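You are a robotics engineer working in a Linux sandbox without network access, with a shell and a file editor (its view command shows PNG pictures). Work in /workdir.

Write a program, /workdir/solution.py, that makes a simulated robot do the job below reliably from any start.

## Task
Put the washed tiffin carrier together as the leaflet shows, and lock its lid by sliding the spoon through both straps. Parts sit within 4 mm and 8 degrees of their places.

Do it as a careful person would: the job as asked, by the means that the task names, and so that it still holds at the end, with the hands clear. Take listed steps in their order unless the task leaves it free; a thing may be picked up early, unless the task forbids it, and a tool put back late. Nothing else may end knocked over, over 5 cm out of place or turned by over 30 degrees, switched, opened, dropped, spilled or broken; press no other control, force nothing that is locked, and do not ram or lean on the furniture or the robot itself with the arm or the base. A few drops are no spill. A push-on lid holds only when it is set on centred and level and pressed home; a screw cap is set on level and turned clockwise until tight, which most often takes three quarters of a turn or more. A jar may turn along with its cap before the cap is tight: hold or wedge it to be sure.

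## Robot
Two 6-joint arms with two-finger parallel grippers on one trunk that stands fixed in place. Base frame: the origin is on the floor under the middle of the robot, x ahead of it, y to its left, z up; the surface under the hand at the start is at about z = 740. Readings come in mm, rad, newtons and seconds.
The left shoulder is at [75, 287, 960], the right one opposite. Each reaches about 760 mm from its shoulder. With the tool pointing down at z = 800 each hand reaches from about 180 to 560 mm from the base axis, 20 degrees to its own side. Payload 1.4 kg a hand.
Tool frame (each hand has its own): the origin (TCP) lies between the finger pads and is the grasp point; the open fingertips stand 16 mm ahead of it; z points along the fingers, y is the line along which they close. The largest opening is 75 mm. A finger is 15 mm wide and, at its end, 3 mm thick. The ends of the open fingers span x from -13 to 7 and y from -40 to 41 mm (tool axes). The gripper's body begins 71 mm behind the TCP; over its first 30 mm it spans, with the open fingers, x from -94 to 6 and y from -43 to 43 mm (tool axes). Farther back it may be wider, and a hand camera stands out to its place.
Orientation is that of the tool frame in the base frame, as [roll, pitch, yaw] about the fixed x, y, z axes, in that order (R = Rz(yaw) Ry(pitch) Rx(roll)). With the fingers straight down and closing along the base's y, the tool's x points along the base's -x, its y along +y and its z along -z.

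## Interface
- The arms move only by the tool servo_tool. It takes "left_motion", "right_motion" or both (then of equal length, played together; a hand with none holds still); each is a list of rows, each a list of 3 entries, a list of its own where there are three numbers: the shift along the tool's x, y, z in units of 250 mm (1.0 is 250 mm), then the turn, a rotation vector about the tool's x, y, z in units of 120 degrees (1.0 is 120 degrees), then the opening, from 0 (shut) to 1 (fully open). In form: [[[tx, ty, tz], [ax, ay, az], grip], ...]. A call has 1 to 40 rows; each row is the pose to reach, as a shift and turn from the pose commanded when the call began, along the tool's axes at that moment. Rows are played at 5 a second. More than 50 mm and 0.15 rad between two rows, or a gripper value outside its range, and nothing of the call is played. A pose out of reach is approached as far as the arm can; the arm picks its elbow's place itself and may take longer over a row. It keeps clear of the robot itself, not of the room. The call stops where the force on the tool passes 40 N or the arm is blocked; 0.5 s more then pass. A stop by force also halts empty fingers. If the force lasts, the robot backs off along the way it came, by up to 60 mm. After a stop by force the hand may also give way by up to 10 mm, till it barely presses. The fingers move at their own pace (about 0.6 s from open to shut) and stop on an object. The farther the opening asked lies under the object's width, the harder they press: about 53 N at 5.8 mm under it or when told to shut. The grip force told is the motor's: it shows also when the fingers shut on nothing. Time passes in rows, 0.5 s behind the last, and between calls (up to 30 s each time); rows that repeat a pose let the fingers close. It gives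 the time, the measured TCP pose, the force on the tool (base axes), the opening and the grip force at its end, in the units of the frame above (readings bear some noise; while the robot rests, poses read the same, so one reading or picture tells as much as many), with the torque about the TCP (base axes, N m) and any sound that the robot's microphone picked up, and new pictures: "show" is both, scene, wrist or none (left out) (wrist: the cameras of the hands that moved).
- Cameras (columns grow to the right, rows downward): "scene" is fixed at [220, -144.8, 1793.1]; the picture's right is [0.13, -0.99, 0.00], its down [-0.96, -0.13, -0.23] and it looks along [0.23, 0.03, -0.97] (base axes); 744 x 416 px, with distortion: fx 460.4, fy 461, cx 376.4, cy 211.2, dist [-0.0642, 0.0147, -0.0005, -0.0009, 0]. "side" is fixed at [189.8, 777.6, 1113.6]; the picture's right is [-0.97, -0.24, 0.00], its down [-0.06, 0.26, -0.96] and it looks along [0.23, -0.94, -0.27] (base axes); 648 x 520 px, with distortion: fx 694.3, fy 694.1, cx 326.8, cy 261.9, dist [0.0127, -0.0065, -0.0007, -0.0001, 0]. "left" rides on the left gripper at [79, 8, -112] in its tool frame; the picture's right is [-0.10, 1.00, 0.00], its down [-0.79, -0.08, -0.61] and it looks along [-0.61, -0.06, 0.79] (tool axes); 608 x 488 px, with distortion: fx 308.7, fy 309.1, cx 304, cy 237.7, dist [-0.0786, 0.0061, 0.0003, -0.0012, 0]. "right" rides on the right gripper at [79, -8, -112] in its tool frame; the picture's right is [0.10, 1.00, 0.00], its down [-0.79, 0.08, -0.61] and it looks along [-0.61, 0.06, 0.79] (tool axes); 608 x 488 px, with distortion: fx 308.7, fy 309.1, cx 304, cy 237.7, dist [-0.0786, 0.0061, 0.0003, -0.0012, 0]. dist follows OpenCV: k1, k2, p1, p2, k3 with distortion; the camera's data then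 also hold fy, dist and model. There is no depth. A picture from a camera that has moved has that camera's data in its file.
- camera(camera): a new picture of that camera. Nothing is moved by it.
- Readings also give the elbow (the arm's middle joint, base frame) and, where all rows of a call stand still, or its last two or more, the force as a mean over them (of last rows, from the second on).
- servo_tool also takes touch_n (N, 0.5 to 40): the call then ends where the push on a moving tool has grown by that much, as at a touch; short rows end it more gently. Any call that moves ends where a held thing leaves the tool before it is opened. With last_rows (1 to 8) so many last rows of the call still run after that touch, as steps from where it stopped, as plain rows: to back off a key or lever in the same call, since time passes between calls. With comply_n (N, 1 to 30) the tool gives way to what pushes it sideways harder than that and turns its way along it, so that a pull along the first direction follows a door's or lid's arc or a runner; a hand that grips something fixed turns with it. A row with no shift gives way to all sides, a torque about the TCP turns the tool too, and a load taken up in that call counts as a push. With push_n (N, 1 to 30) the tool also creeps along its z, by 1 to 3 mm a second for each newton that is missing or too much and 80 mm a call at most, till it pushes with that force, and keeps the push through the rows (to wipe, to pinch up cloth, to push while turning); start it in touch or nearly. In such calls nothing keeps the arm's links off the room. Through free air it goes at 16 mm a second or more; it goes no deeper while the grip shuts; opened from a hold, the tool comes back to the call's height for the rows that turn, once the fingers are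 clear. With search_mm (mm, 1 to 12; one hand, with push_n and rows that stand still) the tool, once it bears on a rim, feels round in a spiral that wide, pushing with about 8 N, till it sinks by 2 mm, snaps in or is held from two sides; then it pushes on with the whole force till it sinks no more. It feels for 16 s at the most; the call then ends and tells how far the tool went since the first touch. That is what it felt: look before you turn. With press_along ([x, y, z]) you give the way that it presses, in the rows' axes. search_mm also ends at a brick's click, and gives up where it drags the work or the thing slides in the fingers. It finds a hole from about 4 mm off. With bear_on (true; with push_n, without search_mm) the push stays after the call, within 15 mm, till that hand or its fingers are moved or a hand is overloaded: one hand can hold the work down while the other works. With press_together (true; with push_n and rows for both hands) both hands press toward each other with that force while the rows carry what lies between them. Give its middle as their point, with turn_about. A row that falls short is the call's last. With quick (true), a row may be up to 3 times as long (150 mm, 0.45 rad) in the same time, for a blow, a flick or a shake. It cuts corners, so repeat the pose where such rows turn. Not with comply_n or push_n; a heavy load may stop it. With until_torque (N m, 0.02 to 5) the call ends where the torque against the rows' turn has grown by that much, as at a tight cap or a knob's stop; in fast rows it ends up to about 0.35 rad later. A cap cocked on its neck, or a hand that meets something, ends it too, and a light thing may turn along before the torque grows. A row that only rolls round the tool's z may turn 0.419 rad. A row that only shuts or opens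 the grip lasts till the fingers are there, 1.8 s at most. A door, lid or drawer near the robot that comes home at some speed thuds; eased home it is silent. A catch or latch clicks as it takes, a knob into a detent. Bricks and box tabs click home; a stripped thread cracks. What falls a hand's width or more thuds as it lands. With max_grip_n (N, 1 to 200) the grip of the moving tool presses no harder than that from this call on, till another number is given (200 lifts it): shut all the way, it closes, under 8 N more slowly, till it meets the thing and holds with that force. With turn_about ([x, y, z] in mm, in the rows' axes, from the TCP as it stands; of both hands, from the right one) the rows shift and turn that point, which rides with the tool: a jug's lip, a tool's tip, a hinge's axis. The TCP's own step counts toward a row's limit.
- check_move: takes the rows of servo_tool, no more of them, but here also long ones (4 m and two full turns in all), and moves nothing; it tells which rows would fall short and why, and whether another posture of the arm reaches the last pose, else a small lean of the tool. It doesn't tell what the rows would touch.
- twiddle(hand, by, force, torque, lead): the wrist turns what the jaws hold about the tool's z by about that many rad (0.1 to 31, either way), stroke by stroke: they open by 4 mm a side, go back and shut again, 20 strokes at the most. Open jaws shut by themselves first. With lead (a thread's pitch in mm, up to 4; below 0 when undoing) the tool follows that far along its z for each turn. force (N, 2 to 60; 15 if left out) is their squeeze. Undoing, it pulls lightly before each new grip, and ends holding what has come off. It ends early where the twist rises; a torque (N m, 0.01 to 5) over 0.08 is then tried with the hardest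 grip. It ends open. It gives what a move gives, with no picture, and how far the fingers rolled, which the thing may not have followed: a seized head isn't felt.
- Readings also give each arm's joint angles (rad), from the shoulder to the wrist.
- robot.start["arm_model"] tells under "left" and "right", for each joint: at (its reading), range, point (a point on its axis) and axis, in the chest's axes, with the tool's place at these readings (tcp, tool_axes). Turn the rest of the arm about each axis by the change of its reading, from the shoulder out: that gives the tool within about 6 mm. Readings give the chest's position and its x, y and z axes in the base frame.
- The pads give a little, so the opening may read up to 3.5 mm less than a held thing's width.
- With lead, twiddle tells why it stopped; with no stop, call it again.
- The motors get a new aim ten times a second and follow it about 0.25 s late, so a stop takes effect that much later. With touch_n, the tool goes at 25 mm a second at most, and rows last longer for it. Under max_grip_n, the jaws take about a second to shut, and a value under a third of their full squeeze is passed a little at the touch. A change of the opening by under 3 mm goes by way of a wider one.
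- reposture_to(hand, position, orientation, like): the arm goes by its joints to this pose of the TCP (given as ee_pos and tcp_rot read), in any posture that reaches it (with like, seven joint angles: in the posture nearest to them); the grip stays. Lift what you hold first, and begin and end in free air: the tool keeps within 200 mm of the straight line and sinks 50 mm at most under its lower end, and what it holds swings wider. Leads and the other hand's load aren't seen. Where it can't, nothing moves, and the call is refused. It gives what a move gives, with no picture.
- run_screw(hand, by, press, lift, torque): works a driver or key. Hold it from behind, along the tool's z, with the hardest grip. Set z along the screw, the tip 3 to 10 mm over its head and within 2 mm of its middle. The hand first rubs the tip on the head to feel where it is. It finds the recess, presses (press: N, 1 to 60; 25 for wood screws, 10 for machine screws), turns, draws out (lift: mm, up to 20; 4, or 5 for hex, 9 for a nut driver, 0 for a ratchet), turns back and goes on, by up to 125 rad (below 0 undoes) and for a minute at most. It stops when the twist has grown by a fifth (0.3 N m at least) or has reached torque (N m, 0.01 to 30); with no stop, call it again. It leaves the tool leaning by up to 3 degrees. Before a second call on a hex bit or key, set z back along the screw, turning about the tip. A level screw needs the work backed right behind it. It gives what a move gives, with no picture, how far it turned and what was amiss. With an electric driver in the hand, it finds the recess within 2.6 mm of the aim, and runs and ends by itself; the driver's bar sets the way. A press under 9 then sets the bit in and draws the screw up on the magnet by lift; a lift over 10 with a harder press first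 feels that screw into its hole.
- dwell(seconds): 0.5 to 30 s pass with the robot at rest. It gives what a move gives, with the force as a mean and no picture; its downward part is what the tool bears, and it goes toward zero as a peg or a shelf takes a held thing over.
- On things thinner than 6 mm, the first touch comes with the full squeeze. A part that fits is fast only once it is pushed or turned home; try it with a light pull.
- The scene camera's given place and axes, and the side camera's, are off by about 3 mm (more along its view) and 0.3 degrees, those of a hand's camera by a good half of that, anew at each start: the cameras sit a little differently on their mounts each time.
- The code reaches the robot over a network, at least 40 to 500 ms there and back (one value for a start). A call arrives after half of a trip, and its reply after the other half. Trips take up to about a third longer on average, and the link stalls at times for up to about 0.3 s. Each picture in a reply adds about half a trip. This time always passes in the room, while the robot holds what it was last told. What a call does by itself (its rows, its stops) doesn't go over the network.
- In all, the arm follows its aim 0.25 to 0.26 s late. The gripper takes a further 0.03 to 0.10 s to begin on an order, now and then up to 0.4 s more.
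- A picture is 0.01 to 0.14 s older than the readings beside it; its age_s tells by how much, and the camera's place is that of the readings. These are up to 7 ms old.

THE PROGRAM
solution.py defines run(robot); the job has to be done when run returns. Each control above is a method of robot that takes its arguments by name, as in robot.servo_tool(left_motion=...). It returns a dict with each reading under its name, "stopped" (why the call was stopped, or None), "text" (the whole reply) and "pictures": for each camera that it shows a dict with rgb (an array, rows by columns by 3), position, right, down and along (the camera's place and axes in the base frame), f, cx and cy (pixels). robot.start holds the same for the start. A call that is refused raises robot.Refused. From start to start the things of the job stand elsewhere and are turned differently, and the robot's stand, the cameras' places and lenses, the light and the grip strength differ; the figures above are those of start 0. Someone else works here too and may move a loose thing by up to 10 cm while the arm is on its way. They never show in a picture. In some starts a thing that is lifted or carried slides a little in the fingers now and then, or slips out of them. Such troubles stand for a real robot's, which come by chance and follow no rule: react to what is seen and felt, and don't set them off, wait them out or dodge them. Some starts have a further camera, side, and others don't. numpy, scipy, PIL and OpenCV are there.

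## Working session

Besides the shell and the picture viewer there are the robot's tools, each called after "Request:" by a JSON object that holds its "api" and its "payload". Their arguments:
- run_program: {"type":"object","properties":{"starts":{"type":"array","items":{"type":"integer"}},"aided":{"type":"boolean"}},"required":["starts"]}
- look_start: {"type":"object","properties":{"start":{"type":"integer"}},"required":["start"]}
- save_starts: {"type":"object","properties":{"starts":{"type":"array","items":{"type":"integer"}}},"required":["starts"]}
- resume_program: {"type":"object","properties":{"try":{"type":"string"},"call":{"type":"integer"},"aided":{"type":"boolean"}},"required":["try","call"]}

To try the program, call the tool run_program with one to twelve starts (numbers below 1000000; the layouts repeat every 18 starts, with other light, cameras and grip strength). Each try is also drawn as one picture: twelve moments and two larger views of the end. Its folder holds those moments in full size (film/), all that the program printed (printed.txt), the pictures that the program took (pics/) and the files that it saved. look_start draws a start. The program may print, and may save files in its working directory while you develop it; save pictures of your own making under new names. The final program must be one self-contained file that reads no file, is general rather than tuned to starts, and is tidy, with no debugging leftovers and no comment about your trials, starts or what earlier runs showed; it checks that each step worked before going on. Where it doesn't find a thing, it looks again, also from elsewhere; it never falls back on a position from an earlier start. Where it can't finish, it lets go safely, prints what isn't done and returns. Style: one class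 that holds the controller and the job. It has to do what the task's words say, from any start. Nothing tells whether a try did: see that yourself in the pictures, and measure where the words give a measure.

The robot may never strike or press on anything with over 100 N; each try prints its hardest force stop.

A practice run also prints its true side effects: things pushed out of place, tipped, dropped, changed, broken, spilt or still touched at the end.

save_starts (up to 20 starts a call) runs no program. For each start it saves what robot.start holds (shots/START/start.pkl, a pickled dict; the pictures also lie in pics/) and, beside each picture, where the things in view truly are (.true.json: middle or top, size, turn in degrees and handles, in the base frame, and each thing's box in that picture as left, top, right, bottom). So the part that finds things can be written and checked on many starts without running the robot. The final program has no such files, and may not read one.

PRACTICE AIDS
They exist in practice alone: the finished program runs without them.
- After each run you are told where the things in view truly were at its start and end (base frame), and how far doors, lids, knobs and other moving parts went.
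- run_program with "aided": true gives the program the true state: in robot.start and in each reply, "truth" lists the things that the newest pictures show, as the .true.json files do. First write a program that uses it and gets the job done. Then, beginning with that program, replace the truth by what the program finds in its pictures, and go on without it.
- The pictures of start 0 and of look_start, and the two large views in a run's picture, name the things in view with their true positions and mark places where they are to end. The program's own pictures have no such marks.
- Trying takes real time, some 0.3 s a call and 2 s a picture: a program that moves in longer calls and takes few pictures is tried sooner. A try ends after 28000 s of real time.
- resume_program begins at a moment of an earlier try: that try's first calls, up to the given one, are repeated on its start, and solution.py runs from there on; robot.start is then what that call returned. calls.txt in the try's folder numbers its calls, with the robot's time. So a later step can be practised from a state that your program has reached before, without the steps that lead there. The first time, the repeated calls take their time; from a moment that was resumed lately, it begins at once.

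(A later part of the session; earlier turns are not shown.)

```bash
cd /workdir && cat src/f_plan.py src/c1_shapes.py src/c2_hand.py; cat dev/ev.sh; cat dev/chk.py
```

```text
# ---------------------------------------------------------------- grasps and room

TINS, INSERTS = ("green", "yellow", "red"), ("rack", "divider", "cup")
ORDER = ("green", "rack", "yellow", "divider", "red", "cup", "lid", "spoon")
SEATS = dict(zip(ORDER, (3.9, 11.2, 46.0, 53.6, 87.6, 94.9, 128.7, 140.2)))  # heights in the frame
STRAP_TOP, STRAP_OUTSIDE, STRAP_INSIDE = 161.0, 65.0, 62.1
EAR_UNDERSIDE = {"green": 35.7, "yellow": 35.7, "red": 35.7, "lid": 6.4}
SPOON_TIP, SLOT_PLAY, REST_HEIGHT = 81.5, 1.9, 16.0
SPOON_START = SPOON_TIP + STRAP_OUTSIDE + 22
CORES = dict(zip(("frame", *ORDER), (40, 45, 40, 45, 10, 45, 18, 45, 0)))  # no other part stands within this radius


def outline(shape):
    """Points on a shape's edges, some 6 mm apart."""
    points = shape.edges.reshape(-1, 3)
    return points[np.unique((points // 6).astype(int), axis=0, return_index=True)[1]]


OUTLINES = {name: outline(shape) for name, shape in SHAPES.items()}
SIZES = {name: SimpleNamespace(low=points.min(0), high=points.max(0), radius=norm(points[:, :2], axis=1).max())
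         for name, points in OUTLINES.items()}
SPOON_REST = outline(mesh([box(-42, 79, -14, 14, -16, 3, WOOD)]))
HAND_BULK = np.array(list(itertools.product((-105, -55, 0, 55, 105), (-55, 0, 55), (-220, -160, -100)))
                     + list(itertools.product((-60, 0), (-55, 0, 55), (-50, 10))))
FINGERTIPS = np.array(list(itertools.product((-2, 6), (-20, 20), [16])))
TRUNK = np.array([(x, y, z) for x, z in ((60, 860), (105, 860), (150, 860), (150, 833)) for y in range(-460, 461, 12)]
                 + [ROOT[hand] + point for hand in HANDS for z in range(-80, 21, 25) for point in rings([48], z)])
WEIGHTS = dict(zip(("frame", *ORDER), (2.7, 1.1, 0.5, 1.1, 0.2, 1.1, 0.1, 0.9, 0.2)))  # N


def on_table(name, x, y, yaw):
    return shift(x, y, TABLE) @ turn(z=yaw) @ (shift(z=1.4) @ turn(y=-0.016) if name == "spoon" else np.eye(4))


def hover(name):
    """How far over its hold on a part the fingertips are clear of it."""
    return 75 if name == "frame" else 30


def grasps(name):
    """The ways to hold a part: the tool's pose on it, the opening to come with, and how much each is disliked."""
    found = []

    def add(place, headings, opening, cost=0.0, tilts=(*range(0, 49, 8), 52, 56, 60), best=24, leans=(0,)):
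        for heading, tilt, lean in itertools.product(headings, tilts, leans):
            fingers = shift(0.15 * tilt - 9) @ pointing(0, tilt * DEG)
            hold = pose(place) @ turn(z=heading * DEG) @ turn(x=lean * DEG) @ fingers
            found.append((hold, opening, cost + ((tilt - best) / 20) ** 2 + (lean / 5) ** 2))

    if name in TINS:
        for side, off in itertools.product((90, 270), range(-60, 61, 10)):
            add(rings([53.8], 41, [side + off])[0], (side + off - 90, side + off + 90), 24, (off / 30) ** 2)
    elif name == "frame":
        for side in (0, 180):
            strap = rings([63.5], 107, [side])[0]
            add(strap, (-90, 90), 36)
            add(strap, (side + 180,), 44, 1.5, range(8, 40, 8), 16)
            add(strap, (side,), 44, 1.5, (8, 16), 16)
    elif name == "rack":
        add((0, 0, 28), range(0, 360, 15), 34)
    elif name == "divider":
        for arm in (0, 120, 240):
            add(rings([27], 26, [arm])[0], (arm,), 20, best=16)
            add(rings([33], 26, [arm])[0], (arm + 180,), 20, 2, best=16)
    elif name == "cup":
        add((0, 0, 26), range(0, 360, 15), 63, best=18)
        for side in range(0, 360, 20):
            add(rings([24], 25, [side])[0], (side - 90, side + 90), 20, 3)
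    elif name == "lid":
        add((0, 0, 39), (-90, 90), 40)
        add((0, 0, 39), (0, 180), 68, 0.7)
    else:
        for opening, cost in ((52, 0), (46, 0.7), (41, 2)):
            add((101, 0, 7), (180,), opening, cost, (12, 21, 30, 36), 30, range(-12, 13, 4))
        add((103, 0, 15), (0, 180), 48, 5, (12, 21, 30), 30)
        for x in (-55, -20, 15, 55):
            add((x, 0, 15), (0, 180), 24, 6 + abs(x - 35) / 30, (0, 10, 20, 30), 10, (-8, 0, 8))
    return SimpleNamespace(**dict(zip(("holds", "openings", "costs"), map(np.array, zip(*found)))))


def beyond(values, low, high):
    return np.maximum(low - values, values - high)


def hand_gap(points, opening, roll):
    """How far points in the tool's axes are from the fingers, the body, the wrist and the camera."""
    x, y, z = points.T
    side = abs(y) - opening / 2
    out, across = np.sin(roll) * y - np.cos(roll) * (x + 44), np.cos(roll) * y + np.sin(roll) * (x + 44)
    solids = [(beyond(side, 0, np.interp(-z, (-16, 10, 40, 60), (3, 7, 19, 25))), beyond(z, -60, 16),
               np.maximum(beyond(x, -95, 6), 0.67 * (1.1 * z - 25 - x))),
              (beyond(x, -95, 7), abs(y) - max(43, opening / 2 + 26), beyond(z, -90, -53)),
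              (np.hypot(x + 44, y) - 33, beyond(z, -260, -85)),
              (beyond(out, 0, 85), abs(across) - 31, beyond(z, -195, -95)),
              (beyond(x, -15, 86), abs(y) - 12, beyond(z, -129, -112)),
              (np.hypot(x - 86, z + 122) - 17, abs(y) - 22)]
    return np.sqrt(np.min([sum(np.maximum(d, 0) ** 2 for d in solid) for solid in solids], 0))


def part_gap(points, name):
    """How far points in a part's axes are from the drum or box that it fits in."""
    size = SIZES[name]
    x, y, z = beyond(points, size.low, size.high).T
    flat = np.maximum.reduce([x, y, norm(points[:, :2], axis=1) - size.radius, 0 * x])
    return np.hypot(flat, np.maximum(z, 0))


def room(tool, roll, opening, obstacles, load=None):
    """The gap between a hand, with the (name, pose) of what it carries, and the table or the nearest obstacle."""
    near = carry(inv(tool), obstacles[(abs(obstacles - carry(tool, (0, 0, -60))) < (230, 230, 260)).all(1)])
    gap = min(hand_gap(near, opening, roll).min(initial=99), carry(tool, (86, 0, -122))[2] - 20 - TABLE)
    if load:
        gap = part_gap(carry(inv(load[1]), near), load[0]).min(initial=gap)
    return gap


def trunk_slack(hand, joints, opening):
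    """By how much the robot, which spares its own trunk, would let a hand come nearer to it."""
    return hand_gap(carry(inv(forward(hand, joints)), TRUNK), opening, joints[5]).min() - 11


def strain(joints):
    """A cost for coming near the joints' ends or for stretching out; endless for a posture that cannot be reached."""
    spare = leeway(joints)
    cost = ((np.maximum(0.25 - spare, 0) / 0.16) ** 2 + (np.maximum(0.09 - spare, 0) / 0.03) ** 2
            + (np.maximum(1.05 - joints[..., 2], 0) / 0.22) ** 2)
    return np.where(spare > 0.02, cost, np.inf)


def footprint(points):
    """The cells inside the hull of some points."""
    cells = np.zeros(GRID.shape[:2], np.uint8)
    index = np.rint((points[:, 1::-1] - GRID[0, 0, 1::-1]) / CELL).astype(np.int32)
    return cv2.fillConvexPoly(cells, cv2.convexHull(index), 1) > 0


def clutter(bare):
    """Points on whatever else stands on or behind the table, taken to be the taller the wider it is."""
    behind_front_edge = np.cumsum(bare, 0) > 5
    depth = ndimage.distance_transform_edt(ndimage.binary_opening(behind_front_edge & ~bare), CELL)
    tops = GRID + np.multiply.outer(np.minimum(15 + 3.5 * depth, 70 + 1.7 * depth), (0, 0, 1))
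    return tops[::3, ::3][((depth > 0) & (depth < 125))[::3, ::3]]


def ears(top):
    span = (top - 4, top, STEEL, ANY)
    return around([box(53.5, 60.5, -14.5, 14.5, *span), box(66.5, 71.5, -14.5, 14.5, *span),
                   box(60.5, 66.5, 10.5, 14.5, *span), box(60.5, 66.5, -14.5, -10.5, *span)], 2)


def tin(paint):
    profile = [(0, 0), (50, 0), (50, 4.2), (55, 4.2), (55, 45.7), (52.7, 45.7), (52.7, 7), (0, 7)]
    return [lathe(profile, [ANY] * 3 + [paint] * 2 + [CREAM] * 2, 40), *ears(39.7)]


def strap():
    x = (62.1, 65)
    return [box(49, 62.1, -8.9, 8.9, 0, 3.9, STEEL, ANY),
            box(*x, -8.9, -5.75, 0, 152, STRAP), box(*x, 5.75, 8.9, 0, 152, STRAP),
            box(*x, -5.75, 5.75, 0, 140.2, STEEL, STRAP), box(*x, -5.75, 5.75, 147.5, 152, STRAP),
            block(plate(*x, -8.9, 8.9, 152), plate(*x, -4, 4, 160.8), STEEL, STRAP)]


def spoon():
    tip = [[(-81.5, -1.5, z), (-71.5, -4.2, z), (-71.5, 4.2, z), (-81.5, 1.5, z)] for z in (0, 3.9)]
    return [box(-71.5, 81, -4.2, 4.2, 0, 3.9, PINK), block(*tip, PINK),
            lathe([(0, -3), (9.1, -1.7), (15, 1.5), (16.6, 4.4), (0, 4.4)], [PINK] * 4, 24, 1.4, 101)]


SHAPES = {name: mesh(solids) for name, solids in {
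    "frame": [lathe([(0, 0), (50.1, 0), (50.1, 3.9), (0, 3.9)], [ANY, ANY, STEEL], 40), *around(strap(), 2)],
    "green": tin(GREEN),
    "rack": [lathe([(0, 5), (49.7, 5), (49.7, 6.9), (0, 6.9)], [ANY, ANY, STEEL], 40),
             lathe([(0, 6.9), (6.6, 6.9), (6.6, 30.8), (0, 30.8)], [BLACK] * 3, 14)],
    "yellow": tin(YELLOW),
    "divider": [lathe([(0, 0), (6.4, 0), (6.4, 30.9), (0, 30.9)], [BLUE] * 3, 14),
                *around([box(6, 49.2, -1.5, 1.5, 0, 25.7, BLUE)], 3)],
    "red": tin(RED),
    "cup": [lathe([(0, 0), (15, 0), (23.6, 2.2), (24.8, 28.1), (23.3, 28.1), (22.2, 2.8), (0, 2.8)],
                  [ANY, ANY, ORANGE, ORANGE, ANY, ANY], 36)],
    "lid": [lathe([(0, 0), (50, 0), (50, 5), (54.6, 5), (54.6, 9.6), (0, 9.6)], [ANY] * 4 + [CREAM], 40), *ears(10.4),
            box(-8.5, 8.5, -24.4, 24.4, 35, 43.1, BLACK), *around([box(-7.8, 7.8, 21, 24, 9.6, 35, ANY)], 2)],
    "spoon": spoon(),
}.items()}
# In how many equal steps round its axis each part looks the same.
FOLDS = {"frame": 2, "green": 2, "rack": 72, "yellow": 2, "divider": 3, "red": 2, "cup": 72, "lid": 2, "spoon": 1}


def finger(margin):
    """One finger with its pad on y = 0, grown by a margin."""
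    cuts = [plate(x0 - margin, 6 + margin, -margin, y1 + margin, z) for x0, y1, z in
            ((-85, 25, -71), (-41, 19, -40), (-21, 7, -10), (-2, 2.5, 16 + margin))]
    return [block(low, high, BLACK) for low, high in zip(cuts, cuts[1:])]


FINGERS = (mesh(finger(2.5)), mesh([[([(x, -y, z) for x, y, z in corners[::-1]], paint) for corners, paint in solid]
                                    for solid in finger(2.5)]))
PALM = mesh([box(-96, 9, -58, 58, -130, -64, BLACK)])
CUFF = mesh([box(-110, 115, -70, 70, -230, -90, BLACK)])
LIMB = mesh([box(-70, 70, -60, 60, -60, 330, BLACK)])


def hand_screens(tool, opening):
    return [(PALM, tool), (FINGERS[0], tool @ shift(y=opening / 2)), (FINGERS[1], tool @ shift(y=-opening / 2))]


for d in runs/$1*; do echo "== $d"; grep -n "JUMP\|!!\|REACH\|STOP\|SOUND\|fit#.*\(left\|right\) FAIL\|END\|Error" $d/log.txt | sed 's/: */:/' | awk '{k=$1; sub(/^[0-9]*:/,"",k); if(k!=p || k !~ /fit#|REACH/) print; p=k}' | cut -c1-${2:-130} | head -${3:-14}; done
# end check from the last truth pickles of aided runs
exec(open('/workdir/dev/rl.py').read())
for d in sorted(glob.glob(f'/workdir/runs/{sys.argv[1]}*')):
    o={}
    for f in sorted(glob.glob(d+'/look*.pkl')):
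        tr=pickle.load(open(f,'rb'))[3]
        if 'frame' in tr:
            for n in tr: o[n]=inv(_tp(tr['frame']))@_tp(tr[n])
    print(d.split('/')[-1],*['%s %.1f/%.0f'%(n[:3],norm(o[n][:2,3]),wrap(yaw_of(o[n]),np.pi/3)/DEG if FOLDS[n]<9 else 0) for n in ORDER])
```

```bash
cd /workdir && python3 dev/build.py && cat dev/build.py && cat dev/debug.py && df -h . | tail -1
```

```text
1841 lines
import glob,sys,pickle
s=''.join(open(f).read() for f in sorted(glob.glob('/workdir/src/*.py')))
if 'final' not in sys.argv: s+=open('/workdir/dev/debug.py').read()
if 'resume' in sys.argv:
    d=sorted(glob.glob(f'/workdir/runs/{sys.argv[2]}*'),key=len)[0]; n=int(sys.argv[3])
    s+='RESUME=%r\n'%pickle.dumps(pickle.load(open(d+'/look%03d.pkl'%n,'rb'))[2])
    print(d.split('/')[-1],'call',[l for l in open(d+'/calls.txt') if 'camera' in l][n].strip())
open('/workdir/solution.py','w').write(s); compile(s,'solution.py','exec'); print(len(s.splitlines()),'lines')


# ======== development logging
import pickle as _pk, time as _tm, traceback as _tb
_TN={'tiffin frame':'frame','green tin':'green','yellow tin':'yellow','red tin':'red','rice rack':'rack','divider':'divider','sauce cup':'cup','tiffin lid':'lid','long spoon':'spoon'}
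_G=SimpleNamespace(f=None,depth=0,pics=[],conf=[],truth={},calls=0,sends=[],last={})
def _say(*a):
    if _G.f is None: _G.f=open('log.txt','w')
    print(' '*_G.depth+' '.join(str(x) for x in a),file=_G.f,flush=True)
def _f(v,d=1): return '['+' '.join('%.*f'%(d,x) for x in np.ravel(v))+']'
def _p(T): return _f(T[:3,3])+_f(rotvec(T)/DEG)
def _arg(a):
    if isinstance(a,(str,int,float)): return a if not isinstance(a,float) else round(a,1)
    if isinstance(a,np.ndarray) and a.shape==(4,4): return _f(a[:3,3],0)
    if isinstance(a,list) and a and isinstance(a[0],str): return ','.join(a)
    return ''
def _wrap(n):
    f=getattr(TiffinPacker,n)
    def g(self,*a,**k):
        _say('>',n,*[_arg(x) for x in a],'c%d t%.0f'%(_G.calls,self.reading['t'])); _G.depth+=1
        try: return f(self,*a,**k)
        except RuntimeError as e:
            if not hasattr(e,'said'): e.said=1; _say('!!',e)
            raise
        finally: _G.depth-=1
    setattr(TiffinPacker,n,g)
for _n in 'survey find search pick set_down thread lower slide install station_frame recover inspect'.split():
    if hasattr(TiffinPacker,_n): _wrap(_n)
_conf=support
def support(trust,*a):
    r=_conf(trust,*a); o=trust[a[0]>57]; _G.conf.append((len(trust),trust.mean() if len(trust) else 0,o.mean() if len(o) else 0,r>SEEN)); return r
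def _tp(t):
    n=_TN[t['name']]; T=shift(t['centre'][0],t['centre'][1],t['centre'][2]-(SIZES[n].high[2]+SIZES[n].low[2])/2)@turn(z=t['yaw']*DEG)
    return T@shift(-11.7 if n=='divider' else -21 if n=='spoon' else 0)
_B=TiffinPacker
class TiffinPacker(_B):
    def picture(self,c):
        self.note(self.robot.dwell(seconds=0.5)); r=self.robot.camera(camera=c); _G.calls+=2; p=r['pictures'][c]; p['n']=len(_G.pics)
        _G.truth={_TN[t['name']]:t for t in r.get('truth') or [] if t['name'] in _TN}
        for n,t in _G.truth.items():
            o=_G.last.get(n); par=self.parents.get(n)
            if o and o[1] not in HANDS and par not in HANDS and (norm(np.array(o[0]['centre'])-t['centre'])>8 or abs(t['tilt']-o[0]['tilt'])>10): _say('JUMP',n,o[0]['centre'],o[0]['yaw'],'->',t['centre'],t['yaw'],t['tilt'])
            _G.last[n]=(t,par)
        st={k:v for k,v in self.__dict__.items() if k!='robot' and not callable(v)}; st['reading']={k:v for k,v in self.reading.items() if k!='pictures'}
        _pk.dump((c,p,st,_G.truth),open('look%03d.pkl'%p['n'],'wb')); _G.pics.append(c)
        return balanced(p,self.gains[c])
    def fit(self,c,p,wanted=()):
        _G.conf=[]; r=_B.fit(self,c,p,wanted); names=self.known()
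        s=' '.join('%s%s%d/%.0f/%.0f'%(n[:3],':' if ok else '?',k,100*m,100*o) for n,(k,m,o,ok) in zip(names,_G.conf[-len(names):]) if k>=10 and n not in self.done and (n in wanted or not ok or not wanted))
        _say('fit#%d'%p.get('n',-1),c,'OK' if r else 'FAIL',s)
        for n in wanted:
            if r and c!='scene' and self.parents[n] and (n!='lid' or 'lid' not in self.done):
                o=['  ',n]
                if self.parents[n] in HANDS: o+=['hold',_f(inv(self.poses[n])[:3,3]),'lean %.1f'%(lean_of(self.where(n))/DEG)]
                if n!='frame' and norm(self.in_frame(n)[:2,3])<(200 if n=='spoon' else 30):
                    o+=['rel',_p(shift(z=-SEATS[n])@self.in_frame(n)),'frame',_f(self.where('frame')[:3,3])]
                    if n in _G.truth and 'frame' in _G.truth:
                        T=shift(z=-SEATS[n])@inv(_tp(_G.truth['frame']))@_tp(_G.truth[n])
                        if np.cos(_G.truth['frame']['yaw']*DEG-yaw_of(self.where('frame')))<0: T=turn(z=np.pi)@T
                        o+=['TRUE',_f(T[:3,3]),'yaw %.0f'%(wrap(yaw_of(T),2*np.pi/FOLDS[n])/DEG)]
                if n in _G.truth: o+=['tilt',_G.truth[n].get('tilt')]
                _say(*o)
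        return r
    def send(self,h,c):
        try: _B.send(self,h,c)
        finally:
            r=self.reading
            if r['stopped'] and self.load(h): _say('STOP at',_p(self.where(self.load(h))))
            if 'out of reach' in r['text']: _say('REACH',[l[:220] for l in r['text'].split('\n') if 'out of reach' in l])
            _G.calls+=(len(c)+39)//40
            if r.get('sound') or r.get('sounds'): _say('SOUND',r.get('sound') or r.get('sounds'))
    def follow(self,h,way,learn=True):
        q0=self.joints[h].copy(); c0=self.commands[h].copy(); _B.follow(self,h,way,learn)
        _G.sends.append((h,len(way),learn and h not in self.jolted,self.load(h) and (self.load(h),self.poses[self.load(h)]),q0,c0,np.array(way[-1]),self.commands[h].copy(),self.joints[h].copy(),np.array(way)))
    def settle(self,h,tool,spot,tol,tries=8):
        def m(): T=inv(spot)@self.where(h)@inv(tool)@spot; return _p(T)
        a=m(); n=len(_G.sends); _B.settle(self,h,tool,spot,tol,tries); n=len(_G.sends)-n
        _say('settle',a,*(['x%d'%n,m()] if n else []))
    def put(self,h,name,goal,tolerance=None,*a,**k):
        _B.put(self,h,name,goal,tolerance,*a,**k)
        if tolerance is None: _say('put',_p(inv(goal)@self.where(name)),'F',self.reading[h+'_force'])
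    def grip(self,h,o):
        def tell(w):
            n=self.load(h)
            if o and n in ('cup','rack','divider') and norm(self.in_frame(n)[:2,3])<20:
                tr={_TN[t['name']]:t for t in self.robot.camera(camera=h).get('truth') or [] if t['name'] in _TN}
                if n in tr and 'frame' in tr: _say(w,n,'world est',_f((self.where(n)-self.where('frame'))[:3,3]-(0,0,SEATS[n])),'true',_f((_tp(tr[n])-_tp(tr['frame']))[:3,3]-(0,0,SEATS[n]),0),tr[n]['tilt'],'tin',tr[self.top()]['centre'],'toolx',_f(self.where(h)[:2,0]))
        _B.grip(self,h,o); _say('grip',h,o,'->',self.reading[h+'_grip_width'],self.reading[h+'_grasp_force'])
    def plan(self,name,source,goals):
        t=_tm.process_time(); r=_B.plan(self,name,source,goals)
        if (source is None or np.allclose(source,self.where(name))) and not (source is not None and goals[0][0] is source): _say('plan',name,*(('%.1f'%r.cost,r.hand,_f(r.hold[:3,3],0),'tilt %.0f'%(180-lean_of(r.hold)/DEG),_f(r.goal[:3,3],0)) if r else [None]),'%.1fs'%(_tm.process_time()-t))
        return r
def run(robot):
    if 'RESUME' in globals():
        job=object.__new__(TiffinPacker); job.gone=set(); job.alarms=[]; job.__dict__.update(_pk.loads(RESUME)); job.robot=robot; job.survey=lambda:0; job.station_frame=lambda:1; job.done=[]; job.insist=lambda n,f=job.insist,d=[n for n in ORDER if job.parents[n]=="frame"]: n in d or f(n)
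    else: job=TiffinPacker(robot)
    try: job.run()
    except Exception: _say(_tb.format_exc()); print(_tb.format_exc()[-200:])
    _say('END t',job.reading['t'],'cpu',round(_tm.process_time()),'pics',len(_G.pics),job.done); _pk.dump(_G.sends,open('sends.pkl','wb'))
/dev/vda        252G   23G   59G  28% /
```

Request:
{"api": "run_program", "payload": {"starts": [300,301,302,303,304,305,306,307,308,309,310,311], "aided": true}}

```text
start 300: the program ran to its end; ended at 773 s after 385 calls; force stops 0; side effects: none; picture: runs/048_start300/film.png
truly, at the start (base frame, mm): tiffin frame middle [521.0, -59.0, 820.0], turned -106.0 degrees; green tin middle [330.0, -340.0, 763.0], turned -33.0 degrees; yellow tin middle [503.0, 173.0, 763.0], turned 90.0 degrees; red tin middle [331.0, 177.0, 763.0], turned -72.0 degrees; rice rack middle [384.0, 7.0, 755.0], turned -89.0 degrees; divider middle [378.0, -165.0, 755.0], turned 80.0 degrees; sauce cup middle [527.0, -182.0, 754.0], turned 157.0 degrees; tiffin lid middle [531.0, -305.0, 762.0], turned -8.0 degrees; long spoon middle [288.0, -37.0, 757.0], turned -88.0 degrees; spoon rest middle [288.0, -34.0, 748.0], turned -88.0 degrees; thumb nut middle [306.0, 330.0, 748.0], turned -90.0 degrees; new washer middle [391.0, 325.0, 759.0], turned -90.0 degrees; knurled headgear middle [476.0, 315.0, 778.0], turned -90.0 degrees; bell cover middle [546.0, 400.0, 760.0], turned -90.0 degrees; tiffin leaflet middle [735.0, -100.0, 873.0], turned -90.0 degrees
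truly, at the end (base frame, mm): tiffin frame middle [422.0, -18.0, 820.0], turned -90.0 degrees; green tin middle [422.0, -18.0, 767.0], turned 90.0 degrees; yellow tin middle [423.0, -17.0, 809.0], turned 90.0 degrees; red tin middle [423.0, -18.0, 851.0], turned -90.0 degrees; rice rack middle [422.0, -17.0, 766.0], turned -111.0 degrees; divider middle [432.0, -10.0, 808.0], turned 30.0 degrees; sauce cup middle [423.0, -18.0, 849.0], turned 158.0 degrees; tiffin lid middle [424.0, -17.0, 890.0], turned 90.0 degrees; long spoon middle [422.0, -39.0, 881.0], turned -90.0 degrees; spoon rest middle [288.0, -34.0, 748.0], turned -88.0 degrees; cross handle middle [311.0, 575.0, 746.0], turned -75.0 degrees; thumb nut middle [306.0, 330.0, 748.0], turned -90.0 degrees; new washer middle [391.0, 325.0, 759.0], turned -90.0 degrees; scrap tray middle [441.0, 615.0, 753.0], turned -88.0 degrees

start 301: the program ran to its end; ended at 882 s after 430 calls; force stops 0; side effects: none; picture: runs/048_start301/film.png
truly, at the start (base frame, mm): tiffin frame middle [596.0, 137.0, 820.0], turned 165.0 degrees; green tin middle [395.0, -188.0, 763.0], turned -11.0 degrees; yellow tin middle [570.0, 301.0, 763.0], turned 175.0 degrees; red tin middle [406.0, 343.0, 763.0], turned -97.0 degrees; rice rack middle [447.0, 91.0, 755.0], turned -81.0 degrees; divider middle [439.0, -47.0, 755.0], turned -24.0 degrees; sauce cup middle [545.0, -23.0, 754.0], turned 100.0 degrees; tiffin lid middle [593.0, -193.0, 762.0], turned 9.0 degrees; long spoon middle [314.0, 72.0, 757.0], turned -88.0 degrees; spoon rest middle [314.0, 75.0, 748.0], turned -88.0 degrees; thumb nut middle [356.0, 480.0, 748.0], turned -90.0 degrees; new washer middle [441.0, 475.0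, 759.0], turned -90.0 degrees; knurled headgear middle [526.0, 465.0, 778.0], turned -90.0 degrees
truly, at the end (base frame, mm): tiffin frame middle [454.0, -37.0, 820.0], turned 90.0 degrees; green tin middle [455.0, -38.0, 767.0], turned 89.0 degrees; yellow tin middle [454.0, -37.0, 809.0], turned 90.0 degrees; red tin middle [455.0, -36.0, 851.0], turned 90.0 degrees; rice rack middle [453.0, -38.0, 766.0], turned -96.0 degrees; divider middle [454.0, -49.0, 808.0], turned -91.0 degrees; sauce cup middle [455.0, -37.0, 849.0], turned 53.0 degrees; tiffin lid middle [453.0, -37.0, 890.0], turned 90.0 degrees; long spoon middle [455.0, -58.0, 881.0], turned -90.0 degrees; thumb nut middle [356.0, 480.0, 748.0], turned -90.0 degrees; spoon rest middle [314.0, 75.0, 748.0], turned -88.0 degrees; new washer middle [441.0, 475.0, 759.0], turned -90.0 degrees; cross handle middle [361.0, 725.0, 746.0], turned -75.0 degrees

start 302: the program ran to its end; ended at 806 s after 387 calls; force stops 0; side effects: none; picture: runs/048_start302/film.png
truly, at the start (base frame, mm): tiffin frame middle [593.0, -138.0, 820.0], turned 73.0 degrees; green tin middle [373.0, -311.0, 763.0], turned 9.0 degrees; yellow tin middle [572.0, 172.0, 763.0], turned -24.0 degrees; red tin middle [382.0, 185.0, 763.0], turned -113.0 degrees; rice rack middle [426.0, 0.0, 755.0], turned -104.0 degrees; divider middle [444.0, -148.0, 755.0], turned 179.0 degrees; sauce cup middle [620.0, 25.0, 754.0], turned -23.0 degrees; tiffin lid middle [564.0, -324.0, 762.0], turned 22.0 degrees; long spoon middle [316.0, -120.0, 757.0], turned -92.0 degrees; thumb nut middle [356.0, 330.0, 748.0], turned -90.0 degrees; cross handle middle [361.0, 575.0, 746.0], turned -75.0 degrees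; new washer middle [441.0, 325.0, 759.0], turned -90.0 degrees; scrap tray middle [491.0, 615.0, 753.0], turned -88.0 degrees; knurled headgear middle [526.0, 315.0, 778.0], turned -90.0 degrees; bell cover middle [596.0, 400.0, 760.0], turned -90.0 degrees; spoon rest middle [317.0, -117.0, 748.0], turned -92.0 degrees
truly, at the end (base frame, mm): tiffin frame middle [422.0, -20.0, 820.0], turned 90.0 degrees; green tin middle [421.0, -19.0, 767.0], turned 90.0 degrees; yellow tin middle [421.0, -19.0, 809.0], turned -90.0 degrees; red tin middle [422.0, -20.0, 851.0], turned -90.0 degrees; rice rack middle [421.0, -19.0, 766.0], turned 1.0 degrees; divider middle [411.0, -13.0, 808.0], turned 149.0 degrees; sauce cup middle [422.0, -21.0, 849.0], turned -70.0 degrees; tiffin lid middle [423.0, -20.0, 890.0], turned 90.0 degrees; long spoon middle [422.0, -40.0, 881.0], turned -90.0 degrees; spoon rest middle [317.0, -117.0, 748.0], turned -92.0 degrees; cross handle middle [361.0, 575.0, 746.0], turned -75.0 degrees; thumb nut middle [356.0, 330.0, 748.0], turned -90.0 degrees

start 303: the program ran to its end; ended at 864 s after 407 calls; force stops 0; side effects: none; picture: runs/048_start303/film.png
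truly, at the start (base frame, mm): tiffin frame middle [538.0, -106.0, 820.0], turned -97.0 degrees; green tin middle [340.0, -338.0, 763.0], turned -7.0 degrees; yellow tin middle [520.0, 81.0, 763.0], turned 2.0 degrees; red tin middle [342.0, 183.0, 763.0], turned -58.0 degrees; rice rack middle [368.0, -57.0, 755.0], turned -90.0 degrees; divider middle [413.0, -190.0, 755.0], turned -21.0 degrees; sauce cup middle [520.0, -223.0, 754.0], turned -96.0 degrees; tiffin lid middle [514.0, -326.0, 762.0], turned 2.0 degrees; long spoon middle [284.0, -101.0, 757.0], turned -90.0 degrees; spoon rest middle [284.0, -98.0, 748.0], turned -90.0 degrees; thumb nut middle [306.0, 330.0, 748.0], turned -90.0 degrees; new washer middle [391.0, 325.0, 759.0], turned -90.0 degrees; knurled headgear middle [476.0, 315.0, 778.0], turned -90.0 degrees; tiffin leaflet middle [710.0, -85.0, 873.0], turned -90.0 degrees
truly, at the end (base frame, mm): tiffin frame middle [425.0, -17.0, 820.0], turned -89.0 degrees; green tin middle [424.0, -18.0, 767.0], turned 91.0 degrees; yellow tin middle [424.0, -17.0, 809.0], turned -89.0 degrees; red tin middle [426.0, -17.0, 851.0], turned -89.0 degrees; rice rack middle [424.0, -17.0, 766.0], turned 178.0 degrees; divider middle [425.0, -28.0, 808.0], turned -89.0 degrees; sauce cup middle [425.0, -18.0, 849.0], turned 51.0 degrees; tiffin lid middle [426.0, -16.0, 890.0], turned -89.0 degrees; long spoon middle [425.0, -38.0, 881.0], turned -89.0 degrees; spoon rest middle [284.0, -98.0, 748.0], turned -90.0 degrees; cross handle middle [311.0, 575.0, 746.0], turned -75.0 degrees; thumb nut middle [306.0, 330.0, 748.0], turned -90.0 degrees; new washer middle [391.0, 325.0, 759.0], turned -90.0 degrees; scrap tray middle [441.0, 615.0,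 753.0], turned -88.0 degrees
Trying again: the lid is not where it was.

start 304: the program ran to its end; ended at 914 s after 402 calls; force stops 0; side effects: none; picture: runs/048_start304/film.png
truly, at the start (base frame, mm): tiffin frame middle [539.0, -25.0, 820.0], turned -155.0 degrees; green tin middle [315.0, -289.0, 763.0], turned 2.0 degrees; yellow tin middle [516.0, 203.0, 763.0], turned 171.0 degrees; red tin middle [324.0, 177.0, 763.0], turned 29.0 degrees; rice rack middle [378.0, 17.0, 755.0], turned -81.0 degrees; divider middle [362.0, -152.0, 755.0], turned 171.0 degrees; sauce cup middle [468.0, -169.0, 754.0], turned -104.0 degrees; tiffin lid middle [524.0, -286.0, 762.0], turned 7.0 degrees; long spoon middle [275.0, -47.0, 757.0], turned -88.0 degrees; spoon rest middle [275.0, -44.0, 748.0], turned -88.0 degrees; thumb nut middle [306.0, 380.0, 748.0], turned -90.0 degrees; new washer middle [391.0, 375.0, 759.0], turned -90.0 degrees; knurled headgear middle [476.0, 365.0, 778.0], turned -90.0 degrees
truly, at the end (base frame, mm): tiffin frame middle [427.0, -24.0, 820.0], turned -90.0 degrees; green tin middle [426.0, -25.0, 767.0], turned 90.0 degrees; yellow tin middle [426.0, -24.0, 809.0], turned 90.0 degrees; red tin middle [426.0, -24.0, 851.0], turned -90.0 degrees; rice rack middle [426.0, -24.0, 766.0], turned -22.0 degrees; divider middle [426.0, -37.0, 808.0], turned -90.0 degrees; sauce cup middle [427.0, -26.0, 849.0], turned -71.0 degrees; tiffin lid middle [428.0, -25.0, 890.0], turned -90.0 degrees; long spoon middle [426.0, -45.0, 881.0], turned -90.0 degrees; spoon rest middle [275.0, -44.0, 748.0], turned -88.0 degrees; thumb nut middle [306.0, 380.0, 748.0], turned -90.0 degrees; cross handle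 middle [311.0, 625.0, 746.0], turned -75.0 degrees; new washer middle [391.0, 375.0, 759.0], turned -90.0 degrees

start 305: the program ran to its end; ended at 872 s after 402 calls; force stops 0; side effects: none; picture: runs/048_start305/film.png
truly, at the start (base frame, mm): tiffin frame middle [536.0, -49.0, 820.0], turned -3.0 degrees; green tin middle [321.0, -362.0, 763.0], turned -43.0 degrees; yellow tin middle [541.0, 125.0, 763.0], turned 82.0 degrees; red tin middle [346.0, 188.0, 763.0], turned 131.0 degrees; rice rack middle [396.0, -4.0, 755.0], turned -89.0 degrees; divider middle [376.0, -181.0, 755.0], turned 82.0 degrees; sauce cup middle [532.0, -145.0, 754.0], turned -92.0 degrees; tiffin lid middle [523.0, -327.0, 762.0], turned 1.0 degrees; long spoon middle [273.0, -34.0, 757.0], turned -89.0 degrees; spoon rest middle [273.0, -30.0, 748.0], turned -89.0 degrees; thumb nut middle [306.0, 330.0, 748.0], turned -90.0 degrees; new washer middle [391.0, 325.0, 759.0], turned -90.0 degrees; knurled headgear middle [476.0, 315.0, 778.0], turned -90.0 degrees; tiffin leaflet middle [735.0, -100.0, 873.0], turned -90.0 degrees
truly, at the end (base frame, mm): tiffin frame middle [426.0, -23.0, 820.0], turned -90.0 degrees; green tin middle [425.0, -23.0, 767.0], turned 90.0 degrees; yellow tin middle [427.0, -23.0, 809.0], turned 90.0 degrees; red tin middle [425.0, -22.0, 851.0], turned 90.0 degrees; rice rack middle [425.0, -23.0, 766.0], turned -177.0 degrees; divider middle [437.0, -16.0, 808.0], turned 30.0 degrees; sauce cup middle [425.0, -23.0, 849.0], turned -80.0 degrees; tiffin lid middle [425.0, -21.0, 890.0], turned -90.0 degrees; long spoon middle [425.0, -43.0, 881.0], turned -90.0 degrees; spoon rest middle [273.0, -30.0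, 748.0], turned -89.0 degrees; cross handle middle [311.0, 575.0, 746.0], turned -75.0 degrees; thumb nut middle [306.0, 330.0, 748.0], turned -90.0 degrees; new washer middle [391.0, 325.0, 759.0], turned -90.0 degrees

start 306: the program ran to its end; ended at 846 s after 441 calls; force stops 0; side effects: none; picture: runs/048_start306/film.png
truly, at the start (base frame, mm): tiffin frame middle [544.0, -24.0, 820.0], turned 166.0 degrees; green tin middle [330.0, -329.0, 763.0], turned -8.0 degrees; yellow tin middle [508.0, 186.0, 763.0], turned 142.0 degrees; red tin middle [327.0, 101.0, 763.0], turned 86.0 degrees; rice rack middle [385.0, -51.0, 755.0], turned -166.0 degrees; divider middle [371.0, -184.0, 755.0], turned -19.0 degrees; sauce cup middle [512.0, -215.0, 754.0], turned 177.0 degrees; tiffin lid middle [532.0, -333.0, 762.0], turned 4.0 degrees; long spoon middle [277.0, -135.0, 757.0], turned -87.0 degrees; spoon rest middle [277.0, -132.0, 748.0], turned -87.0 degrees; thumb nut middle [306.0, 330.0, 748.0], turned -90.0 degrees; new washer middle [391.0, 325.0, 759.0], turned -90.0 degrees; knurled headgear middle [476.0, 315.0, 778.0], turned -90.0 degrees; bell cover middle [546.0, 400.0, 760.0], turned -90.0 degrees
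truly, at the end (base frame, mm): tiffin frame middle [426.0, -24.0, 820.0], turned 87.0 degrees; green tin middle [427.0, -23.0, 767.0], turned 87.0 degrees; yellow tin middle [426.0, -24.0, 809.0], turned 87.0 degrees; red tin middle [426.0, -25.0, 851.0], turned 85.0 degrees; rice rack middle [427.0, -23.0, 766.0], turned 95.0 degrees; divider middle [425.0, -34.0, 808.0], turned -93.0 degrees; sauce cup middle [426.0, -25.0, 849.0], turned 126.0 degrees; tiffin lid middle [426.0, -24.0, 890.0], turned -93.0 degrees; long spoon middle [424.0, -45.0, 881.0], turned -93.0 degrees; spoon rest middle [277.0, -132.0, 748.0], turned -87.0 degrees; cross handle middle [311.0, 575.0, 746.0], turned -75.0 degrees; thumb nut middle [306.0, 330.0, 748.0], turned -90.0 degrees; new washer middle [391.0, 325.0, 759.0], turned -90.0 degrees
Trying again: the right hand did not get there: stopped in row 11 (right hand): the held thing left the tool; the commanded pose is now the measured one.
Trying again: the right hand did not get there: stopped in row 9 (right hand): the held thing left the tool; the commanded pose is now the measured one.

start 307: the program ran to its end; ended at 844 s after 407 calls; force stops 0; side effects: none; picture: runs/048_start307/film.png
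truly, at the start (base frame, mm): tiffin frame middle [596.0, 61.0, 820.0], turned -161.0 degrees; green tin middle [393.0, -206.0, 763.0], turned -178.0 degrees; yellow tin middle [587.0, 261.0, 763.0], turned -19.0 degrees; red tin middle [398.0, 324.0, 763.0], turned -161.0 degrees; rice rack middle [432.0, 152.0, 755.0], turned -96.0 degrees; divider middle [437.0, 1.0, 755.0], turned 151.0 degrees; sauce cup middle [536.0, -61.0, 754.0], turned -100.0 degrees; tiffin lid middle [554.0, -198.0, 762.0], turned -1.0 degrees; long spoon middle [326.0, 32.0, 757.0], turned -93.0 degrees; spoon rest middle [326.0, 35.0, 748.0], turned -93.0 degrees; thumb nut middle [356.0, 480.0, 748.0], turned -90.0 degrees; new washer middle [441.0, 475.0, 759.0], turned -90.0 degrees; knurled headgear middle [526.0, 465.0, 778.0], turned -90.0 degrees
truly, at the end (base frame, mm): tiffin frame middle [448.0, 3.0, 820.0], turned -90.0 degrees; green tin middle [447.0, 3.0, 767.0], turned -90.0 degrees; yellow tin middle [447.0, 4.0, 809.0], turned -90.0 degrees; red tin middle [447.0, 3.0, 851.0], turned 90.0 degrees; rice rack middle [448.0, 4.0, 766.0], turned 175.0 degrees; divider middle [437.0, 8.0, 808.0], turned 150.0 degrees; sauce cup middle [447.0, 3.0, 849.0], turned 180.0 degrees; tiffin lid middle [447.0, 5.0, 890.0], turned -90.0 degrees; long spoon middle [448.0, -17.0, 881.0], turned -90.0 degrees; thumb nut middle [356.0, 480.0, 748.0], turned -90.0 degrees; spoon rest middle [326.0, 35.0, 748.0], turned -93.0 degrees; new washer middle [441.0, 475.0, 759.0], turned -90.0 degrees; cross handle middle [361.0, 725.0, 746.0], turned -75.0 degrees

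start 308: the program ran to its end; ended at 797 s after 422 calls; force stops 0; side effects: none; picture: runs/048_start308/film.png
truly, at the start (base frame, mm): tiffin frame middle [582.0, 67.0, 820.0], turned -72.0 degrees; green tin middle [389.0, -184.0, 763.0], turned -5.0 degrees; yellow tin middle [556.0, 299.0, 763.0], turned -97.0 degrees; red tin middle [374.0, 301.0, 763.0], turned -153.0 degrees; rice rack middle [437.0, 124.0, 755.0], turned -82.0 degrees; divider middle [443.0, -52.0, 755.0], turned -17.0 degrees; sauce cup middle [630.0, -73.0, 754.0], turned 52.0 degrees; tiffin lid middle [580.0, -222.0, 762.0], turned 158.0 degrees; long spoon middle [335.0, 33.0, 757.0], turned -83.0 degrees; spoon rest middle [335.0, 36.0, 748.0], turned -83.0 degrees; thumb nut middle [356.0, 480.0, 748.0], turned -90.0 degrees; new washer middle [441.0, 475.0, 759.0], turned -90.0 degrees; knurled headgear middle [526.0, 465.0, 778.0], turned -90.0 degrees
truly, at the end (base frame, mm): tiffin frame middle [471.0, -5.0, 820.0], turned -89.0 degrees; green tin middle [471.0, -4.0, 767.0], turned 91.0 degrees; yellow tin middle [471.0, -5.0, 809.0], turned -89.0 degrees; red tin middle [472.0, -6.0, 851.0], turned 91.0 degrees; rice rack middle [472.0, -4.0, 766.0], turned -48.0 degrees; divider middle [482.0, 0.0, 808.0], turned 31.0 degrees; sauce cup middle [473.0, -7.0, 849.0], turned 22.0 degrees; tiffin lid middle [471.0, -6.0, 890.0], turned 91.0 degrees; long spoon middle [472.0, -26.0, 881.0], turned -89.0 degrees; thumb nut middle [356.0, 480.0, 748.0], turned -90.0 degrees; spoon rest middle [335.0, 36.0, 748.0], turned -83.0 degrees; new washer middle [441.0, 475.0, 759.0], turned -90.0 degrees; cross handle middle [361.0, 725.0, 746.0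], turned -75.0 degrees

start 309: the program ran to its end; ended at 877 s after 391 calls; force stops 0; side effects: none; picture: runs/048_start309/film.png
truly, at the start (base frame, mm): tiffin frame middle [593.0, -86.0, 820.0], turned -100.0 degrees; green tin middle [402.0, -342.0, 763.0], turned -1.0 degrees; yellow tin middle [529.0, 114.0, 763.0], turned 89.0 degrees; red tin middle [372.0, 167.0, 763.0], turned -178.0 degrees; rice rack middle [437.0, -55.0, 755.0], turned -98.0 degrees; divider middle [439.0, -199.0, 755.0], turned -33.0 degrees; sauce cup middle [544.0, -229.0, 754.0], turned -168.0 degrees; tiffin lid middle [571.0, -332.0, 762.0], turned -1.0 degrees; long spoon middle [338.0, -122.0, 757.0], turned -90.0 degrees; spoon rest middle [338.0, -118.0, 748.0], turned -90.0 degrees; thumb nut middle [356.0, 330.0, 748.0], turned -90.0 degrees; new washer middle [441.0, 325.0, 759.0], turned -90.0 degrees; knurled headgear middle [526.0, 315.0, 778.0], turned -90.0 degrees
truly, at the end (base frame, mm): tiffin frame middle [426.0, -15.0, 820.0], turned -89.0 degrees; green tin middle [426.0, -15.0, 767.0], turned 91.0 degrees; yellow tin middle [426.0, -15.0, 809.0], turned 91.0 degrees; red tin middle [425.0, -14.0, 851.0], turned 90.0 degrees; rice rack middle [426.0, -15.0, 766.0], turned 166.0 degrees; divider middle [427.0, -27.0, 808.0], turned -90.0 degrees; sauce cup middle [427.0, -15.0, 849.0], turned -163.0 degrees; tiffin lid middle [427.0, -15.0, 890.0], turned 90.0 degrees; long spoon middle [426.0, -36.0, 881.0], turned -90.0 degrees; spoon rest middle [338.0, -118.0, 748.0], turned -90.0 degrees; cross handle middle [361.0, 575.0, 746.0], turned -75.0 degrees; thumb nut middle [356.0, 330.0, 748.0], turned -90.0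 degrees
Trying again: the fingers have missed the cup.

start 310: the program ran to its end; ended at 725 s after 366 calls; force stops 0; side effects: none; picture: runs/048_start310/film.png
truly, at the start (base frame, mm): tiffin frame middle [487.0, -46.0, 820.0], turned 1.0 degrees; green tin middle [292.0, -336.0, 763.0], turned -93.0 degrees; yellow tin middle [439.0, 198.0, 763.0], turned 87.0 degrees; red tin middle [277.0, 147.0, 763.0], turned -6.0 degrees; rice rack middle [339.0, -50.0, 755.0], turned -88.0 degrees; divider middle [351.0, -189.0, 755.0], turned -148.0 degrees; sauce cup middle [488.0, -183.0, 754.0], turned 21.0 degrees; tiffin lid middle [468.0, -347.0, 762.0], turned -106.0 degrees; long spoon middle [248.0, -126.0, 757.0], turned -88.0 degrees; spoon rest middle [248.0, -123.0, 748.0], turned -88.0 degrees; thumb nut middle [256.0, 330.0, 748.0], turned -90.0 degrees; new washer middle [341.0, 325.0, 759.0], turned -90.0 degrees; knurled headgear middle [426.0, 315.0, 778.0], turned -90.0 degrees
truly, at the end (base frame, mm): tiffin frame middle [467.0, -17.0, 820.0], turned -89.0 degrees; green tin middle [467.0, -18.0, 767.0], turned 90.0 degrees; yellow tin middle [467.0, -18.0, 809.0], turned 91.0 degrees; red tin middle [468.0, -17.0, 851.0], turned -90.0 degrees; rice rack middle [466.0, -18.0, 766.0], turned -178.0 degrees; divider middle [456.0, -12.0, 808.0], turned 150.0 degrees; sauce cup middle [467.0, -17.0, 849.0], turned -39.0 degrees; tiffin lid middle [466.0, -18.0, 890.0], turned -89.0 degrees; long spoon middle [467.0, -38.0, 881.0], turned -89.0 degrees; spoon rest middle [248.0, -123.0, 748.0], turned -88.0 degrees; cross handle middle [261.0, 575.0, 746.0], turned -75.0 degrees; thumb nut middle [256.0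, 330.0, 748.0], turned -90.0 degrees; new washer middle [341.0, 325.0, 759.0], turned -90.0 degrees; scrap tray middle [391.0, 615.0, 753.0], turned -88.0 degrees; knurled headgear middle [426.0, 315.0, 778.0], turned -90.0 degrees

start 311: the program ran to its end; ended at 789 s after 395 calls; force stops 0; side effects: none; picture: runs/048_start311/film.png
truly, at the start (base frame, mm): tiffin frame middle [446.0, 0.0, 820.0], turned -90.0 degrees; green tin middle [290.0, -231.0, 763.0], turned -58.0 degrees; yellow tin middle [495.0, 237.0, 763.0], turned -107.0 degrees; red tin middle [286.0, 284.0, 763.0], turned 114.0 degrees; rice rack middle [322.0, 88.0, 755.0], turned -98.0 degrees; divider middle [309.0, -67.0, 755.0], turned 8.0 degrees; sauce cup middle [540.0, 32.0, 754.0], turned 100.0 degrees; tiffin lid middle [476.0, -168.0, 762.0], turned -2.0 degrees; long spoon middle [225.0, -4.0, 757.0], turned -94.0 degrees; spoon rest middle [225.0, -1.0, 748.0], turned -94.0 degrees; new washer middle [341.0, 425.0, 759.0], turned -90.0 degrees; thumb nut middle [256.0, 430.0, 748.0], turned -90.0 degrees; knurled headgear middle [426.0, 415.0, 778.0], turned -90.0 degrees; tiffin leaflet middle [685.0, 0.0, 873.0], turned -90.0 degrees
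truly, at the end (base frame, mm): tiffin frame middle [446.0, -1.0, 820.0], turned -90.0 degrees; green tin middle [447.0, -1.0, 767.0], turned 90.0 degrees; yellow tin middle [446.0, 0.0, 809.0], turned -89.0 degrees; red tin middle [445.0, 0.0, 851.0], turned -90.0 degrees; rice rack middle [447.0, -1.0, 766.0], turned -158.0 degrees; divider middle [446.0, -11.0, 808.0], turned -89.0 degrees; sauce cup middle [445.0, 0.0, 849.0], turned 27.0 degrees; tiffin lid middle [446.0, 0.0, 890.0], turned -90.0 degrees; long spoon middle [447.0, -21.0, 881.0], turned -89.0 degrees; spoon rest middle [225.0, -1.0, 748.0], turned -94.0 degrees; thumb nut middle [256.0, 430.0, 748.0], turned -90.0 degrees; cross handle middle [261.0, 675.0, 746.0], turned -75.0 degrees; new washer middle [341.0, 425.0, 759.0], turned -90.0 degrees; knurled headgear middle [426.0, 415.0, 778.0], turned -90.0 degrees
Trying again: the green has gone.
```

```bash
cd /workdir; python3 dev/chk.py 048; bash dev/ev.sh 048
```

```text
048_start300 gre 0.0/0 rac 1.0/0 yel 1.4/0 div 2.2/-0 red 1.0/0 cup 1.0/0 lid 2.2/0 spo 0.0/0
048_start301 gre 1.4/-1 rac 1.4/0 yel 0.0/0 div 0.4/-1 red 1.4/0 cup 1.0/0 lid 1.0/0 spo 1.0/-0
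048_start302 gre 1.4/0 rac 1.4/0 yel 1.4/-0 div 1.4/-1 red 0.0/-0 cup 1.0/0 lid 1.0/0 spo 1.0/-0
048_start303 gre 1.4/0 rac 1.0/0 yel 1.0/0 div 0.7/0 red 1.0/0 cup 1.0/0 lid 1.4/0 spo 0.4/0
048_start304 gre 1.4/0 rac 1.0/0 yel 1.0/0 div 1.6/0 red 1.0/0 cup 2.0/0 lid 1.4/0 spo 1.0/0
048_start305 gre 1.0/0 rac 1.0/0 yel 1.0/0 div 1.4/-0 red 1.4/0 cup 1.0/0 lid 2.2/0 spo 1.4/0
048_start306 gre 1.4/0 rac 1.4/0 yel 0.0/0 div 1.7/-0 red 1.0/-2 cup 1.0/0 lid 0.0/-0 spo 0.9/-0
048_start307 gre 1.0/0 rac 1.0/0 yel 1.4/0 div 1.2/-0 red 1.0/0 cup 1.0/0 lid 2.2/0 spo 1.0/0
048_start308 gre 1.0/0 rac 1.4/0 yel 0.0/0 div 1.4/-0 red 1.4/0 cup 2.8/0 lid 1.0/0 spo 0.6/0
048_start309 gre 0.0/0 rac 0.0/0 yel 0.0/0 div 1.0/-1 red 1.4/-1 cup 1.0/0 lid 1.0/-1 spo 0.0/-1
048_start310 gre 1.0/-1 rac 1.4/0 yel 1.0/0 div 1.2/-1 red 1.0/-1 cup 0.0/0 lid 1.4/0 spo 0.4/0
048_start311 gre 1.0/0 rac 1.0/0 yel 1.0/1 div 1.7/1 red 1.4/0 cup 1.4/0 lid 1.0/0 spo 1.2/1
== runs/048_start300
320:END t 772.6 cpu 53 pics 97 ['green', 'rack', 'yellow', 'divider', 'red', 'cup', 'lid', 'spoon']
== runs/048_start301
191:fit#59 right FAIL 
336:END t 881.5 cpu 52 pics 106 ['green', 'rack', 'yellow', 'divider', 'red', 'cup', 'lid', 'spoon']
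== runs/048_start302
297:fit#84 right FAIL fra?76/45/45 spo?58/30/26
312:fit#86 right FAIL spo?56/30/25
328:fit#88 right FAIL spo?54/24/15
341:fit#90 right FAIL spo?37/13/15
348:fit#92 right FAIL spo?34/44/39
367:fit#94 right FAIL spo?27/42/24
378:END t 805.8 cpu 68 pics 98 ['green', 'rack', 'yellow', 'divider', 'red', 'cup', 'lid', 'spoon']
== runs/048_start303
235:!! the lid is not where it was
345:END t 864.3 cpu 63 pics 100 ['green', 'rack', 'yellow', 'divider', 'red', 'cup', 'lid', 'spoon']
== runs/048_start304
75:fit#1 left FAIL yel?121/25/19
165:JUMP green [315.0, -289.0, 763.0] 2.0 -> [368.0, -318.0, 763.0] 1.0 0
166:fit#19 right FAIL gre?116/13/22
459:END t 914.2 cpu 87 pics 103 ['green', 'rack', 'yellow', 'divider', 'red', 'cup', 'lid', 'spoon']
== runs/048_start305
323:END t 872.2 cpu 53 pics 98 ['green', 'rack', 'yellow', 'divider', 'red', 'cup', 'lid', 'spoon']
== runs/048_start306
69:STOP at [347.9 -309.7 935.5][1.6 3.1 179.8]
70:!! the right hand did not get there: stopped in row 11 (right hand): the held thing left the tool; the commanded pose is now th
264:STOP at [532.7 -331.4 776.6][-0.0 -0.7 4.1]
265:!! the right hand did not get there: stopped in row 9 (right hand): the held thing left the tool; the commanded pose is now th
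355:END t 845.8 cpu 57 pics 108 ['green', 'rack', 'yellow', 'divider', 'red', 'cup', 'lid', 'spoon']
== runs/048_start307
317:END t 843.9 cpu 49 pics 99 ['green', 'rack', 'yellow', 'divider', 'red', 'cup', 'lid', 'spoon']
== runs/048_start308
341:END t 797.4 cpu 58 pics 106 ['green', 'rack', 'yellow', 'divider', 'red', 'cup', 'lid', 'spoon']
== runs/048_start309
214:!! the fingers have missed the cup
218:JUMP cup [544.0, -229.0, 754.0] -168.0 -> [583.0, -142.0, 754.0] -160.0 0
329:END t 876.7 cpu 51 pics 102 ['green', 'rack', 'yellow', 'divider', 'red', 'cup', 'lid', 'spoon']
== runs/048_start310
302:END t 724.6 cpu 46 pics 93 ['green', 'rack', 'yellow', 'divider', 'red', 'cup', 'lid', 'spoon']
== runs/048_start311
46:JUMP green [290.0, -231.0, 763.0] -58.0 -> [266.0, -184.0, 763.0] -59.0 0
47:fit#12 right FAIL gre?124/11/3
50:!! the green has gone
314:END t 788.6 cpu 49 pics 95 ['green', 'rack', 'yellow', 'divider', 'red', 'cup', 'lid', 'spoon']
```

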